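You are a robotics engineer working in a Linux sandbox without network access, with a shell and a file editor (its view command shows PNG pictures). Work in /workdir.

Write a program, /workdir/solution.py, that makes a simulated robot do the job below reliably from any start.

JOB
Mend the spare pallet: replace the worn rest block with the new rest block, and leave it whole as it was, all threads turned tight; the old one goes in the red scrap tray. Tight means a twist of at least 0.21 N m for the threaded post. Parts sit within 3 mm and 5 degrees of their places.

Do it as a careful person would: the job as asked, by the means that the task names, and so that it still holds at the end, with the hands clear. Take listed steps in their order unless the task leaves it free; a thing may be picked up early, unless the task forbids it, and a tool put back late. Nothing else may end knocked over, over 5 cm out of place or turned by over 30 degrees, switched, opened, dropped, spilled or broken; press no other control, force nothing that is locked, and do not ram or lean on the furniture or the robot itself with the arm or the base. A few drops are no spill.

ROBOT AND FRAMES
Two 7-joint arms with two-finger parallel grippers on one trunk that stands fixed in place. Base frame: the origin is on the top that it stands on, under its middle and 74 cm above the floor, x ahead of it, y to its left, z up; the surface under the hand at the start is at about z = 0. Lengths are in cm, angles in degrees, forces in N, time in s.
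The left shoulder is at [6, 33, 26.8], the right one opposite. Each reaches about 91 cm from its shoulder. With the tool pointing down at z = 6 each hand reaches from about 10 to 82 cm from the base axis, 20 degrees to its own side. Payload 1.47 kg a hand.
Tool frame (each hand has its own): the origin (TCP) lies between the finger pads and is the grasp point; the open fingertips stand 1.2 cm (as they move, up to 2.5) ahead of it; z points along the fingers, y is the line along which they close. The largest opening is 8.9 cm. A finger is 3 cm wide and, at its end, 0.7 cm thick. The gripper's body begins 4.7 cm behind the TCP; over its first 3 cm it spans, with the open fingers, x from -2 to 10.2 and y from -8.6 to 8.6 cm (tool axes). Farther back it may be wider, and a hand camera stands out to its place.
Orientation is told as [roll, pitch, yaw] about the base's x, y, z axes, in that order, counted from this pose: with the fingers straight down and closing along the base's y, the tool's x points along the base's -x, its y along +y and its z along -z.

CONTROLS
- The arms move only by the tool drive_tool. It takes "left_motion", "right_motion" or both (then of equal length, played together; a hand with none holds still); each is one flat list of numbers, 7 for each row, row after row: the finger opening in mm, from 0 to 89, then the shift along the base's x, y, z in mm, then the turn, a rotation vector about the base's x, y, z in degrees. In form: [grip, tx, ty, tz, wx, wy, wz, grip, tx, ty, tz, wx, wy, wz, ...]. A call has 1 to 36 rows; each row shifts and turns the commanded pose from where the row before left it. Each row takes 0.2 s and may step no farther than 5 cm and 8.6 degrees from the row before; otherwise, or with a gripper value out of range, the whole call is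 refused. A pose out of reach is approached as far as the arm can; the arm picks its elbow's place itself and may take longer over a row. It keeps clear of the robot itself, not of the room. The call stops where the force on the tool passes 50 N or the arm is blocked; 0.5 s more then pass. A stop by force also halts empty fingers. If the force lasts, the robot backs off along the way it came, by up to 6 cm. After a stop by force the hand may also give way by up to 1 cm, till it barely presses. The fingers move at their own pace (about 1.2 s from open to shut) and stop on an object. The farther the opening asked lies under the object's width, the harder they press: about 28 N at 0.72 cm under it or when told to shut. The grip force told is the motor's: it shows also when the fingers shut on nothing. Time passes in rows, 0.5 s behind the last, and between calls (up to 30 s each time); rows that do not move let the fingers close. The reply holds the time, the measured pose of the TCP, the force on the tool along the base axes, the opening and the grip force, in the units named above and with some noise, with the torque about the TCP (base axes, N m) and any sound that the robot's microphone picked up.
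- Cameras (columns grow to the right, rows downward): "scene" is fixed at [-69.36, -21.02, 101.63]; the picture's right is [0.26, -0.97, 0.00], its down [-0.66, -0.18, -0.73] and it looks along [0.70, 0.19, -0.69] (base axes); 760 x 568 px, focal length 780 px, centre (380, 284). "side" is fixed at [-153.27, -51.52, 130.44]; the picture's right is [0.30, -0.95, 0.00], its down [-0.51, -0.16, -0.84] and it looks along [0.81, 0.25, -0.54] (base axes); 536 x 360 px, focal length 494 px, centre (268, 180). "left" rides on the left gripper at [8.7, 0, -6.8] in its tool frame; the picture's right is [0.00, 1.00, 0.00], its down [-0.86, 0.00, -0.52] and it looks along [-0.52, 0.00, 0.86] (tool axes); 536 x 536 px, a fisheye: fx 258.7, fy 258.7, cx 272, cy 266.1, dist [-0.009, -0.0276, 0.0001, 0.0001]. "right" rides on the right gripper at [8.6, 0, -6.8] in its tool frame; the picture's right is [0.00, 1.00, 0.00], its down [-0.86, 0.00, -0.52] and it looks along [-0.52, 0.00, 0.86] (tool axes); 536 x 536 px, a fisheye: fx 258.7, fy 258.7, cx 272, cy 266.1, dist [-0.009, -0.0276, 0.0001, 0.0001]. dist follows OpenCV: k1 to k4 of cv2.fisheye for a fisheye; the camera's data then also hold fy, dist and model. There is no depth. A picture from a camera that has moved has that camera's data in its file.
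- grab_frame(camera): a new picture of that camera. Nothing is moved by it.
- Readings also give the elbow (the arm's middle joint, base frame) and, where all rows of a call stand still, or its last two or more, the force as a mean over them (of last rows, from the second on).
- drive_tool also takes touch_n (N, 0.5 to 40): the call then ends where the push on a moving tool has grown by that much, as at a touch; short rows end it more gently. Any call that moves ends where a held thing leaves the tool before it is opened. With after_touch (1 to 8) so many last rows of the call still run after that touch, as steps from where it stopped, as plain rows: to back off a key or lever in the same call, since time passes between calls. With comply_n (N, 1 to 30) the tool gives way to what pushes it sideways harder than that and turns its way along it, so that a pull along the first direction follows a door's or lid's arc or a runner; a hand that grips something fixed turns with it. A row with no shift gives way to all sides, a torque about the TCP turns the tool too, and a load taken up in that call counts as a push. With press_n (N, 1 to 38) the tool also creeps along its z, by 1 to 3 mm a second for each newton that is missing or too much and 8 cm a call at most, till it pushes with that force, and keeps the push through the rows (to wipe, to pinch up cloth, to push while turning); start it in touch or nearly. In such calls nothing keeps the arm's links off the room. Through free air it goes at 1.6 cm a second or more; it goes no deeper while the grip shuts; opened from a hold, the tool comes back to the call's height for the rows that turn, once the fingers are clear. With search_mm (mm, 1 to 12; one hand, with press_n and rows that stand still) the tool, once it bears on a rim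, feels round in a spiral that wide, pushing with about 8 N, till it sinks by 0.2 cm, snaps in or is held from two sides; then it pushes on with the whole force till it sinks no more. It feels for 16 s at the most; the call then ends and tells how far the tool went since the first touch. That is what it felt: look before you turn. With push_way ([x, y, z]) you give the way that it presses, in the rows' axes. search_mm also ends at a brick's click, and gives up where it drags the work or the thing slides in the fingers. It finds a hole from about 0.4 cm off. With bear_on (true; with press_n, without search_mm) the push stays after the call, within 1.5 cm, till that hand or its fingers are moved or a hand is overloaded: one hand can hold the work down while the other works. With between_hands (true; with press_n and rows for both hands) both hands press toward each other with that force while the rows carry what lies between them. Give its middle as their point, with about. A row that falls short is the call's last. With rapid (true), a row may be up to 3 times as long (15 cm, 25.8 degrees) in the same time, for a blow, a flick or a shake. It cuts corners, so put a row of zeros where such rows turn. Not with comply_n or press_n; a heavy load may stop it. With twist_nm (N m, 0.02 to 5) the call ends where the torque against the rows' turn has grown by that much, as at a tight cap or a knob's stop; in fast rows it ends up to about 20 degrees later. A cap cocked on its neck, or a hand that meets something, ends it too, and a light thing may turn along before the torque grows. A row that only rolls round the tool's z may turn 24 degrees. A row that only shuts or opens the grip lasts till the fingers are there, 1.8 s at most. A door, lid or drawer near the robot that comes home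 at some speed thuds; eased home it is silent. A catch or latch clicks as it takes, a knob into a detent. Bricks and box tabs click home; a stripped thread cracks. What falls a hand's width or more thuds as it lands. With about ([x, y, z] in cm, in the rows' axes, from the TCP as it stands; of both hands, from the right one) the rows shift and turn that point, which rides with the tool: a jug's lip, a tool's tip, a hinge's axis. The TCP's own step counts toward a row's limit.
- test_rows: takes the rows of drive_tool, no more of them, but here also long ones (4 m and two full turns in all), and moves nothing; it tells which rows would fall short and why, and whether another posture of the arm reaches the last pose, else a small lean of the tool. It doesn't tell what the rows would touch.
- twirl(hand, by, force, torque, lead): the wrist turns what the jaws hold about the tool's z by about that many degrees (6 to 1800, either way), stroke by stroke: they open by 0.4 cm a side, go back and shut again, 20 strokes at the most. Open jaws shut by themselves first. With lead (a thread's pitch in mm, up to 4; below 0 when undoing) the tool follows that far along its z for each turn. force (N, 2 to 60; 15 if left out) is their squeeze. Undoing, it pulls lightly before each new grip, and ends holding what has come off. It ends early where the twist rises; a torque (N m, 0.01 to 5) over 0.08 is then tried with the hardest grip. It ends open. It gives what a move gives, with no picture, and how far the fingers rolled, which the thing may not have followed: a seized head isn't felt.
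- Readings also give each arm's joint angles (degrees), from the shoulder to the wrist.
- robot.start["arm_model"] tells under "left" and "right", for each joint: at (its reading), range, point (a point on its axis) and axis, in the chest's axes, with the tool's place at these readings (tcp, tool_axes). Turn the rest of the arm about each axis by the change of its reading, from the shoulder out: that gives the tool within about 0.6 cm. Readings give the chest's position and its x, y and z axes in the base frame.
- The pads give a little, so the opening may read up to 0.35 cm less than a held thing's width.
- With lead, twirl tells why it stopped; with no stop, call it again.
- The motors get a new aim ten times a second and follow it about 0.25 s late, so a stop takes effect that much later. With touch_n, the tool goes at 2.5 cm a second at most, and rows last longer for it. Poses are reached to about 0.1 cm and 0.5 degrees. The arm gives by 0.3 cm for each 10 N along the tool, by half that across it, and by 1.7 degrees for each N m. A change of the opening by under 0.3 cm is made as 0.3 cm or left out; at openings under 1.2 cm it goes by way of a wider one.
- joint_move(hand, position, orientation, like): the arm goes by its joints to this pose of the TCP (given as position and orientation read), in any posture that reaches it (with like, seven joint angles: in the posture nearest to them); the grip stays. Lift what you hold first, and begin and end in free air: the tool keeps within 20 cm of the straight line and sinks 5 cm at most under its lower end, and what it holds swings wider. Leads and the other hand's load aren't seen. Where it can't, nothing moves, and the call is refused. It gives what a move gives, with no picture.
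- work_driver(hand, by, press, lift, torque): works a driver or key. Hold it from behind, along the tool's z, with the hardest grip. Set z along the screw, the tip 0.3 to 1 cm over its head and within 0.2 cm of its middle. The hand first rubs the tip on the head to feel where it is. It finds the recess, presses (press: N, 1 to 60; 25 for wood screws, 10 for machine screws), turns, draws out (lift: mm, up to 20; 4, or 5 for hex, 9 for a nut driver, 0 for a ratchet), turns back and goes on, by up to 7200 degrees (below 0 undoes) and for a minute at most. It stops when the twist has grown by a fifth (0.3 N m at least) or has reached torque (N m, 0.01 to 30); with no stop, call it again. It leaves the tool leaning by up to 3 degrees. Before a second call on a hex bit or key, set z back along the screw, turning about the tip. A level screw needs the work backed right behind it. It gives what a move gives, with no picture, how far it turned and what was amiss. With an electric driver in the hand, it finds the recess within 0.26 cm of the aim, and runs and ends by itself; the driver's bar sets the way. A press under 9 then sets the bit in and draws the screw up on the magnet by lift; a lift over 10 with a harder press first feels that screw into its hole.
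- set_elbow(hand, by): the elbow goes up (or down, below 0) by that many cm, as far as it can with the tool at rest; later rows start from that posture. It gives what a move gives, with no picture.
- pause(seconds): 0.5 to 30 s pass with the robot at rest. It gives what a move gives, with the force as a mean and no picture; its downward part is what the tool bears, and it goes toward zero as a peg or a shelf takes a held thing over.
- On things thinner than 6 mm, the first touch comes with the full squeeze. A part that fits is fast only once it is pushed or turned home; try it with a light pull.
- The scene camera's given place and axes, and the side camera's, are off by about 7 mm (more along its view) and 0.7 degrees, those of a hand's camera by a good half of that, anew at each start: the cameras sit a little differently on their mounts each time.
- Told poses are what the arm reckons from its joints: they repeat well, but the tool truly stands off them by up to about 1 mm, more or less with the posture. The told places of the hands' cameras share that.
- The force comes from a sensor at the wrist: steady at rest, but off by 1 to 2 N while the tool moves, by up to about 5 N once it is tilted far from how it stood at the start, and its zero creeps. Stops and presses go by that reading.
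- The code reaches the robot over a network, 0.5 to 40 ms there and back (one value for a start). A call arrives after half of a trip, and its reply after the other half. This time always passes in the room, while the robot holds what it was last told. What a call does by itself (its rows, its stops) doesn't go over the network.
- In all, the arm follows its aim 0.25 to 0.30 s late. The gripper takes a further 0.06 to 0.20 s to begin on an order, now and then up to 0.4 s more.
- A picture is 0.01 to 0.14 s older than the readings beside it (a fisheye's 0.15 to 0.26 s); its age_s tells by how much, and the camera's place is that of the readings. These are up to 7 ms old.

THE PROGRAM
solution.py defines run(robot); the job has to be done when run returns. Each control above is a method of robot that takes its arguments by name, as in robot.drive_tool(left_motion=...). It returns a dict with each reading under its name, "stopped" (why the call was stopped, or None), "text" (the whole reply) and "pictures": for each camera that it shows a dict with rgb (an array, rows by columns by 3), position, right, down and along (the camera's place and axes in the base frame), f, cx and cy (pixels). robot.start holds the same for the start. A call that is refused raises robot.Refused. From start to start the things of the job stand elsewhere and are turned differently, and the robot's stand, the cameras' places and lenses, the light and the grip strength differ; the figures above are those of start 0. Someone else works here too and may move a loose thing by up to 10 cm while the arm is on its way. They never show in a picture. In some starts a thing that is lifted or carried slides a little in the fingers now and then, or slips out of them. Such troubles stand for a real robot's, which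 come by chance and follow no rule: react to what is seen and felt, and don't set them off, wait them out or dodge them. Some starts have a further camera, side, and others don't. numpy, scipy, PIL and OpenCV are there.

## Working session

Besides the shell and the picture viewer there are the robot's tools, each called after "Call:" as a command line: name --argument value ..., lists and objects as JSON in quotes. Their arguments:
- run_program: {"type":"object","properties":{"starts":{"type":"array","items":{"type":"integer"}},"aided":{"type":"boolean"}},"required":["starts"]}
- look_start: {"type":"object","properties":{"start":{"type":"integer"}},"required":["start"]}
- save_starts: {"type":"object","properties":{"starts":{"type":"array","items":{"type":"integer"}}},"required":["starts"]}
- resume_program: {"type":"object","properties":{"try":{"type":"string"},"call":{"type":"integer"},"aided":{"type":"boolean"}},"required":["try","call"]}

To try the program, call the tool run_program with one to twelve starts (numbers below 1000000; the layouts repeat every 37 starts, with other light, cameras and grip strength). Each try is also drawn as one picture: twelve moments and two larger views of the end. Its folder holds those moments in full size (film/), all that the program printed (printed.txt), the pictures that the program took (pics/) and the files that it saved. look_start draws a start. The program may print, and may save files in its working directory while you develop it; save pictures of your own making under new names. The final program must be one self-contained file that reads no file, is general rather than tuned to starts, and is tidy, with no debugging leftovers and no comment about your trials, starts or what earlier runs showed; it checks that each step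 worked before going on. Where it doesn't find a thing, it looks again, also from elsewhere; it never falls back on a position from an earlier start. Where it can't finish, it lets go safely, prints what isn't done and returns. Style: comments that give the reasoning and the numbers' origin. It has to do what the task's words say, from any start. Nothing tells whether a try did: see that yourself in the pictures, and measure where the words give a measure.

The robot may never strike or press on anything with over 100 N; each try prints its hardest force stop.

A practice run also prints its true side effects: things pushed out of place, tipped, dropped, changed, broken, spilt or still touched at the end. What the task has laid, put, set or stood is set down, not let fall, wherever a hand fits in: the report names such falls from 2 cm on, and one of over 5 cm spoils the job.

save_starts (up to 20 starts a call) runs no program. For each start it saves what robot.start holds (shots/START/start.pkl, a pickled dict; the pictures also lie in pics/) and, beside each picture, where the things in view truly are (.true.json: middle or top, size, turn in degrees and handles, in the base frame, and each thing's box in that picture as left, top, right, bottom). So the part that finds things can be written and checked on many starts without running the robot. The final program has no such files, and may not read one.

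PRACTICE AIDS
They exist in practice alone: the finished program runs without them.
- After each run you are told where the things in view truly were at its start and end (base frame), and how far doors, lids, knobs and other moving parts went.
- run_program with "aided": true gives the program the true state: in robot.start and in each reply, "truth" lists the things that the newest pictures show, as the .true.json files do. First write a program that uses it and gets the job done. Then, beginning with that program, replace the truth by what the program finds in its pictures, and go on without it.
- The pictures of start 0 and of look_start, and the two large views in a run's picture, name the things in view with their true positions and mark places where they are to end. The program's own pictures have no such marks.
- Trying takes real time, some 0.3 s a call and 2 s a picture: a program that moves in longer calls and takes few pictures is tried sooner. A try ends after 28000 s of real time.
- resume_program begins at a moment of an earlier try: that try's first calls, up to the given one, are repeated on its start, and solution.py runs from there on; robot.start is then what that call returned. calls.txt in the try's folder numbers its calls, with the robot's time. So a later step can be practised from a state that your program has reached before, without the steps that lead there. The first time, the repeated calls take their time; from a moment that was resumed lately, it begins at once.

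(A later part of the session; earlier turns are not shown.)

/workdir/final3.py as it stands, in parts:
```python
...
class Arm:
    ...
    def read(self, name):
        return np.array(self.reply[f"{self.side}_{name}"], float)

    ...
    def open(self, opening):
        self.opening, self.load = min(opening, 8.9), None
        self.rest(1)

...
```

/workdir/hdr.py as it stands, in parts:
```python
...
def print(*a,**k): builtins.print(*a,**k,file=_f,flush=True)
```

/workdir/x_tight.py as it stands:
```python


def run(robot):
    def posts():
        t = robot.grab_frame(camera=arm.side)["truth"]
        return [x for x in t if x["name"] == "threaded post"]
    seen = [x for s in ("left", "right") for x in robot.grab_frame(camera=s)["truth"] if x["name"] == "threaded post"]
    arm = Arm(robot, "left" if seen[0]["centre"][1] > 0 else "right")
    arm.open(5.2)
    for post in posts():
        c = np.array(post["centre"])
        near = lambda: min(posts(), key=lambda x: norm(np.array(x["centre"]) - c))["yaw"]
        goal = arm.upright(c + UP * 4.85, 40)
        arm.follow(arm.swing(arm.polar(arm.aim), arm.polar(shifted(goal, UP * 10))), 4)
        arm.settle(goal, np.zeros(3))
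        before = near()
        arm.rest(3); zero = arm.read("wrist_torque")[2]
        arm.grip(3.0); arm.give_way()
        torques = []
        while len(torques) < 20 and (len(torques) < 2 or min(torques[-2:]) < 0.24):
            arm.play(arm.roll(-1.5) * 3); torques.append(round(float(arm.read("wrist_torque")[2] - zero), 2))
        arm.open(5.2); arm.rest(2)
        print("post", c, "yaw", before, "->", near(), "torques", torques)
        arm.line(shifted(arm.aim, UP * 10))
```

View /workdir/v/s320.png

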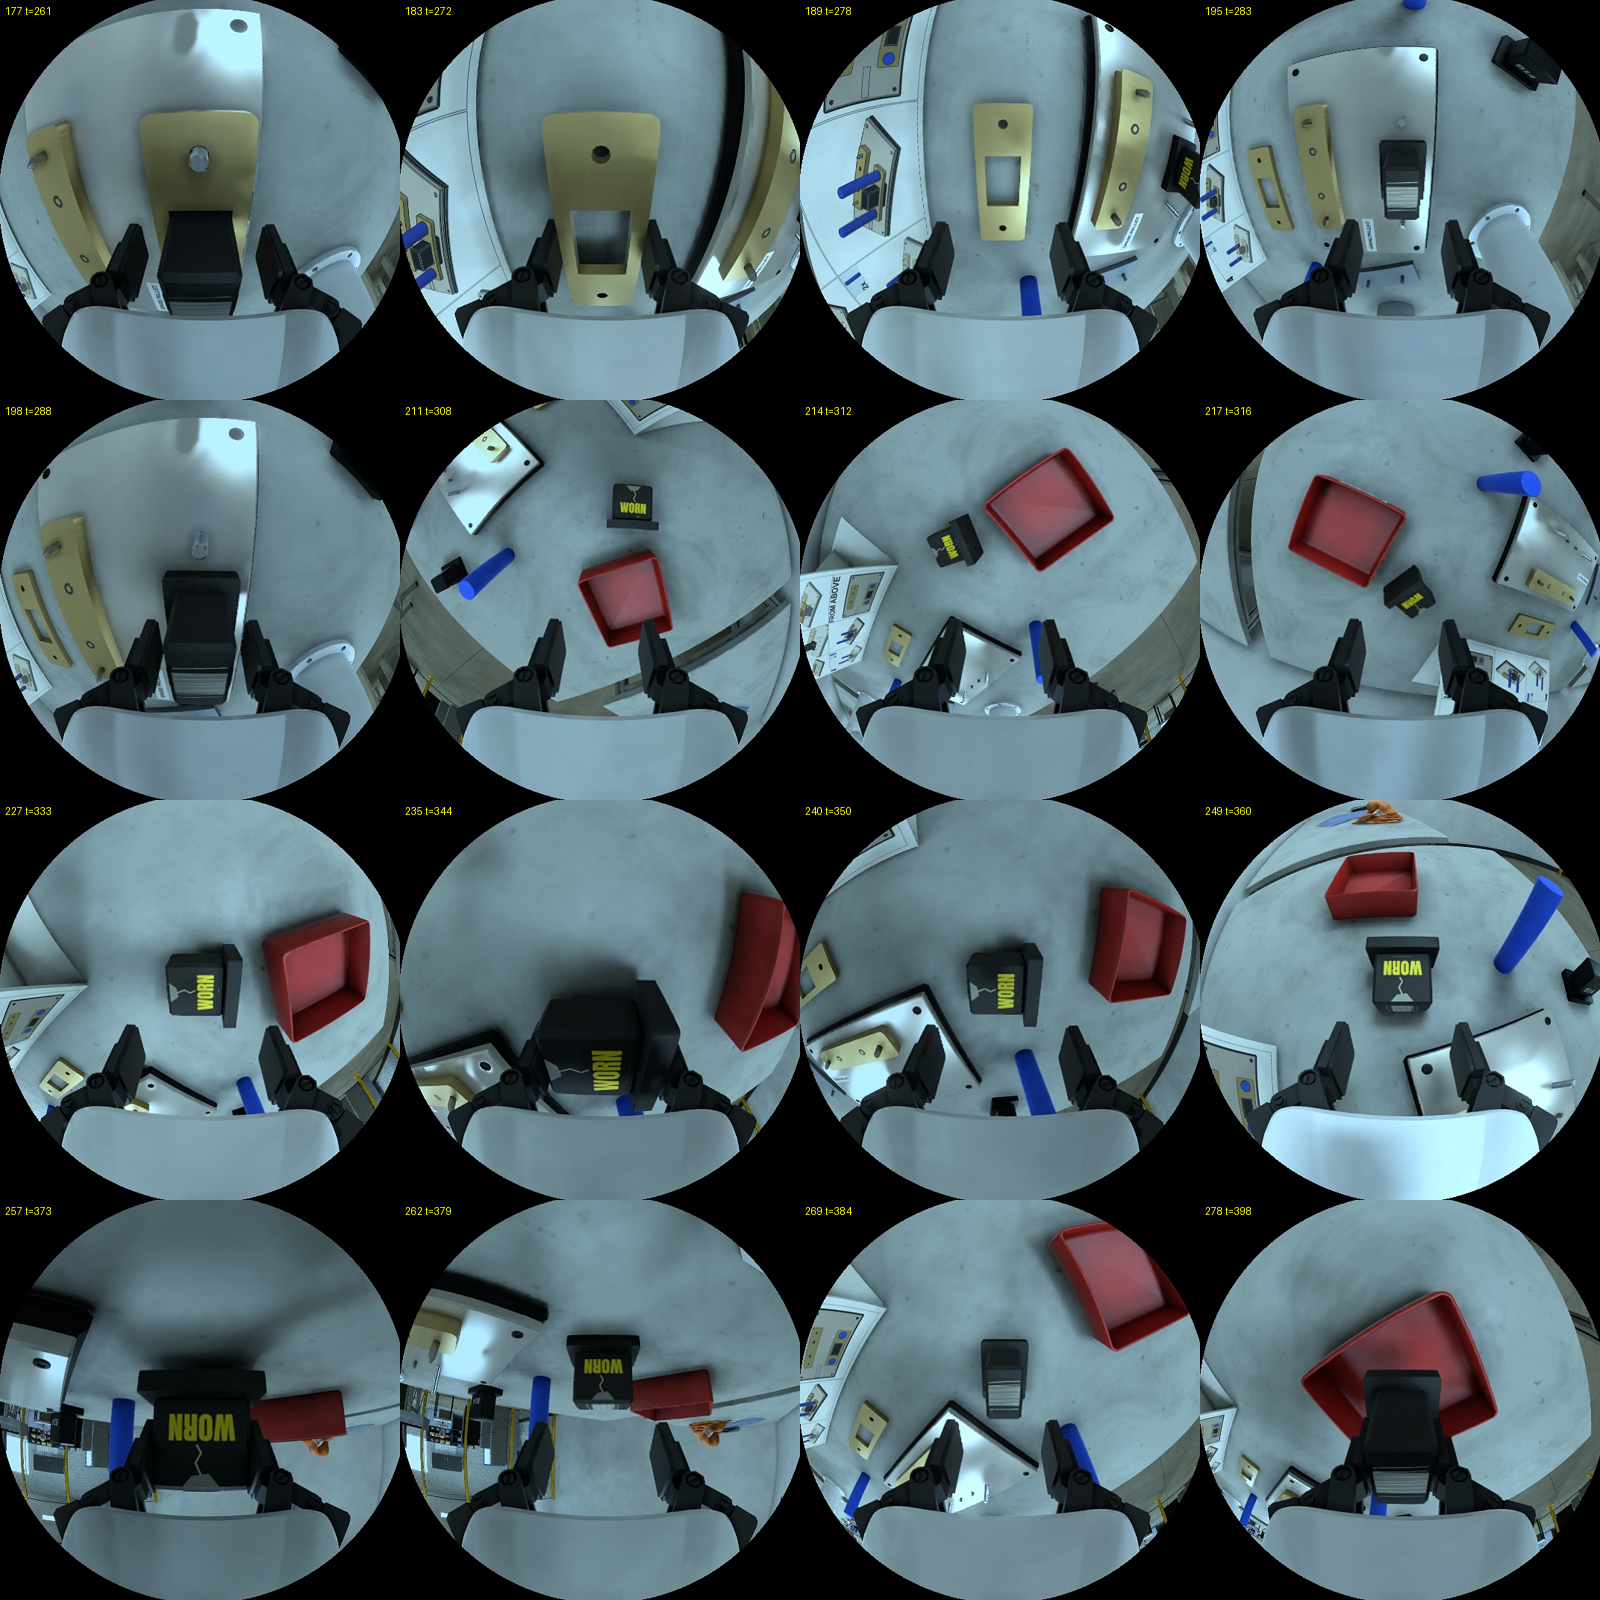

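```bash
cd /workdir && tail -2 runs/060_start331/calls.txt && cmp solution.py runs/060_start331/solution.py && cmp solution.py final3.py && cat final3.py x_tight.py > solution.py && python3 -c "import ast;ast.parse(open('solution.py').read());print('probe ready')"
```

```text
480 725.5 s set_elbow
481 725.6 s grab_frame
probe ready
```

Call:
resume_program --try "060_start331" --call 481 --aided true

```text
start 331: the program ran to its end; ended at 758 s after 29 calls; force stops 0; side effects: none; picture: runs/061_start331/film.png
truly, at the start (base frame, cm): new rest block middle [29.1, -47.4, 3.3], turned -58.0 degrees; keeper plate middle [27.0, -29.6, 4.1], turned -45.0 degrees; threaded post middle [22.8, -25.3, 11.5], turned -45.0 degrees; threaded post middle [31.3, -33.8, 11.5], turned -45.0 degrees; worn rest block middle [27.0, -29.6, 5.7], turned -45.0 degrees; red scrap tray top [50.1, -44.1, 0.4], turned -21.0 degrees; leaflet middle [55.2, -6.9, 13.3], turned -40.0 degrees; scrap tray middle [50.1, -44.1, 2.5], turned -21.0 degrees; spare pallet middle [30.7, -25.8, 3.0], turned -45.0 degrees
truly, at the end (base frame, cm): new rest block middle [27.0, -29.6, 5.7], turned -45.0 degrees; keeper plate middle [27.0, -29.6, 4.1], turned -45.0 degrees; threaded post middle [22.8, -25.3, 11.4], turned -73.0 degrees; threaded post middle [31.3, -33.8, 11.4], turned -136.0 degrees; worn rest block middle [50.0, -44.2, 3.7], turned -80.0 degrees; red scrap tray top [50.1, -44.1, 0.4], turned -21.0 degrees; spare pallet middle [30.7, -25.9, 3.0], turned -45.0 degrees; scrap tray middle [50.1, -44.1, 2.5], turned -21.0 degrees; leaflet middle [55.2, -6.9, 13.3], turned -40.0 degrees; post stand middle [10.5, -9.6, 1.5], turned -85.0 degrees
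post [ 22.8 -25.3  11.4] yaw -73.0 -> -73.0 torques [0.39, 0.49]
post [ 31.3 -33.8  11.4] yaw -136.0 -> -136.0 torques [0.3, 0.44]
```

```bash
cd /workdir && cp final3.py solution.py && cmp solution.py runs/060_start331/solution.py && echo "restored = tested version" && grep -n -c "truth" solution.py; tail -14 solution.py; for d in runs/05[89]_start* runs/060_start*; do n=$(grep -c -E "slipped|fell short|askew" $d/printed.txt); [ $n -gt 0 ] && echo "$d: $(grep -E 'slipped|fell short|askew' $d/printed.txt | tr '\n' '|')"; done; ls runs/060_start322/pics | grep png | sed 's/.png//' | tr '\n' ' '
```

```text
restored = tested version
0
                break
        self.attempt("check the pallet", self.inspect)
        self.attempt("keep the worn block in the tray", self.scrap, self.worn)


def run(robot):
    job = Job(robot)
    try:
        job.mend()
        print("The pallet is mended.")
    except GiveUp as error:
        with suppress(Trouble):
            job.arm.rise()
        print(f"Not done: {job.step}, and all after it ({error}).")
runs/058_start305: Trouble to take post 1 off: the arm fell short.|
runs/059_start315: Trouble to put the keeper plate back: it slipped out of the fingers.|
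runs/059_start319: Trouble to take post 2 off: it slipped out of the fingers.|Trouble to put the keeper plate back: it slipped out of the fingers.|
runs/060_start320: Trouble to put the worn block in the tray: it slipped out of the fingers.|Trouble to put the keeper plate back: it slipped out of the fingers.|
runs/060_start321: Trouble to put the new block on: it slipped out of the fingers.|
runs/060_start322: Trouble to put the keeper plate back: the arm fell short.|
runs/060_start328: Trouble to put the new block on: it slipped out of the fingers.|
runs/060_start329: Trouble to take the keeper plate off: it slipped out of the fingers.|
runs/060_start331: Trouble to put the keeper plate back: it slipped out of the fingers.|Trouble to screw post 1 on: it sits too far askew in the fingers to be turned.|
000_left 000_right 000_scene 000_side 013_left 016_left 020_left 024_left 029_left 036_left 040_left 041_left 098_left 104_left 113_left 116_left 117_left 166_left 171_left 177_left 181_left 187_left 192_left 198_left 202_left 209_left 215_left 222_left 225_left 231_left 239_left 245_left 248_left 254_left 259_left 263_left 270_left 281_left 284_left 291_left 300_left 307_left 310_left 316_left 357_left 366_left 369_left 375_left 417_left 422_left 425_left 460_left 465_left 468_left 509_left 514_left 517_left 533_left 537_left 540_left 544_left 
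```

```bash
cd /workdir && python3 -c "
from PIL import Image, ImageDraw
n=['245','248','254','259','263','270','281','284','291','300']
W=Image.new('RGB',(5*330,2*330))
for i,k in enumerate(n):
    im=Image.open(f'runs/060_start322/pics/{k}_left.png').resize((330,330)); ImageDraw.Draw(im).text((5,5),k,fill=(255,255,0))
    W.paste(im,((i%5)*330,(i//5)*330))
W.save('v/s322.png')"; sed -n 205,265p runs/060_start322/calls.txt | tr '\n' ';'
```

```text
205 311.2 s test_rows;206 311.3 s test_rows;207 312.6 s drive_tool;208 312.7 s test_rows;209 315.2 s drive_tool;210 315.2 s grab_frame;211 316.0 s drive_tool;212 320.0 s drive_tool;213 320.0 s grab_frame;214 320.8 s drive_tool;215 323.9 s drive_tool;216 323.9 s test_rows;217 324.0 s test_rows;218 327.3 s drive_tool;219 327.3 s grab_frame;220 327.4 s test_rows;221 331.1 s drive_tool;222 332.3 s set_elbow;223 332.3 s grab_frame;224 332.4 s test_rows;225 336.2 s drive_tool;226 337.4 s set_elbow;227 337.4 s grab_frame;228 339.3 s test_rows;229 339.3 s test_rows;230 340.1 s drive_tool;231 340.1 s test_rows;232 345.3 s drive_tool;233 345.3 s grab_frame;234 346.4 s drive_tool;235 347.3 s drive_tool;236 348.0 s drive_tool;237 350.9 s drive_tool;238 350.9 s test_rows;239 351.1 s test_rows;240 351.2 s test_rows;241 351.9 s drive_tool;242 352.0 s test_rows;243 357.5 s drive_tool;244 357.5 s grab_frame;245 358.3 s drive_tool;246 362.7 s drive_tool;247 362.8 s grab_frame;248 364.6 s drive_tool;249 365.9 s drive_tool;250 365.9 s test_rows;251 369.5 s drive_tool;252 370.8 s set_elbow;253 370.8 s grab_frame;254 371.6 s drive_tool;255 372.8 s drive_tool;256 374.3 s drive_tool;257 375.8 s drive_tool;258 395.9 s drive_tool;259 397.5 s drive_tool;260 399.8 s drive_tool;261 399.8 s grab_frame;262 400.5 s test_rows;263 400.5 s test_rows;264 401.7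 s drive_tool;265 402.5 s set_elbow;
```

View /workdir/v/s322.png

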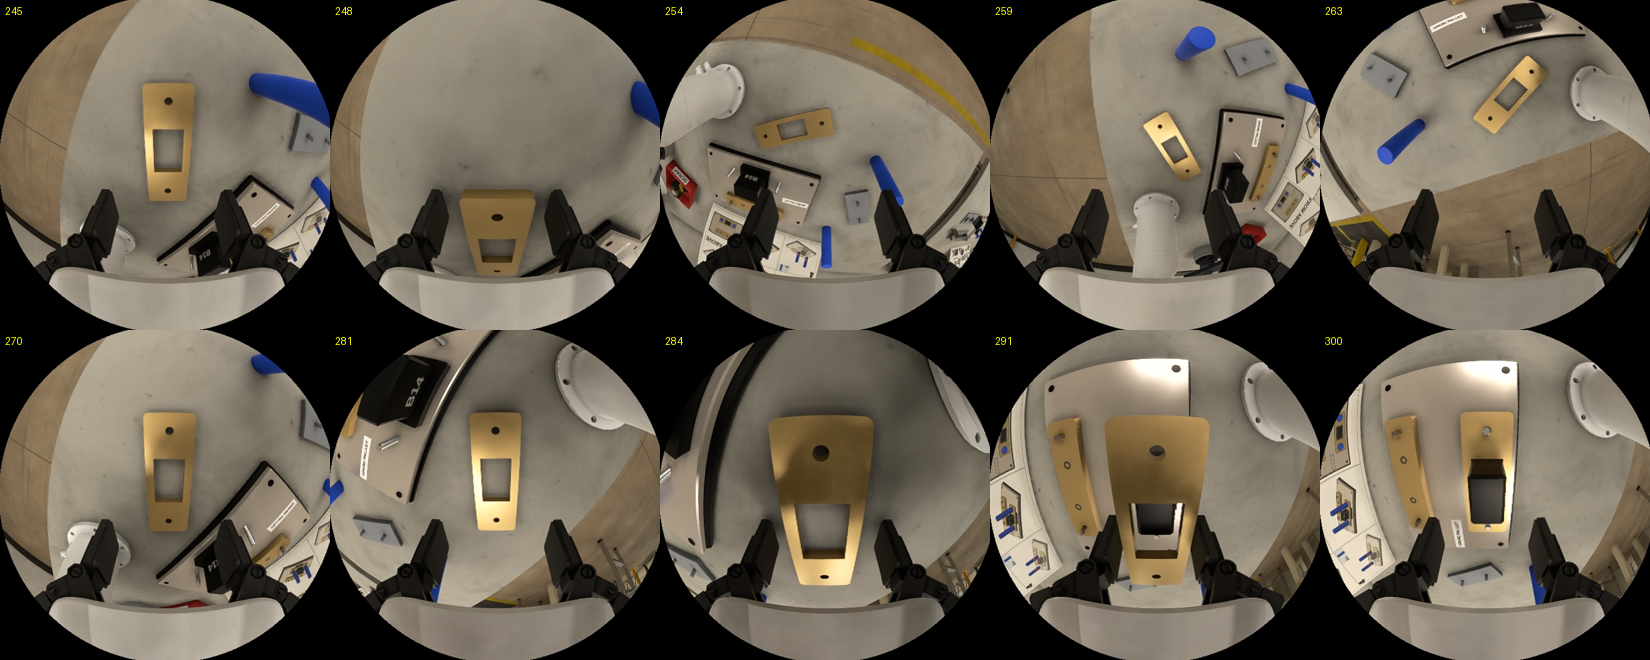

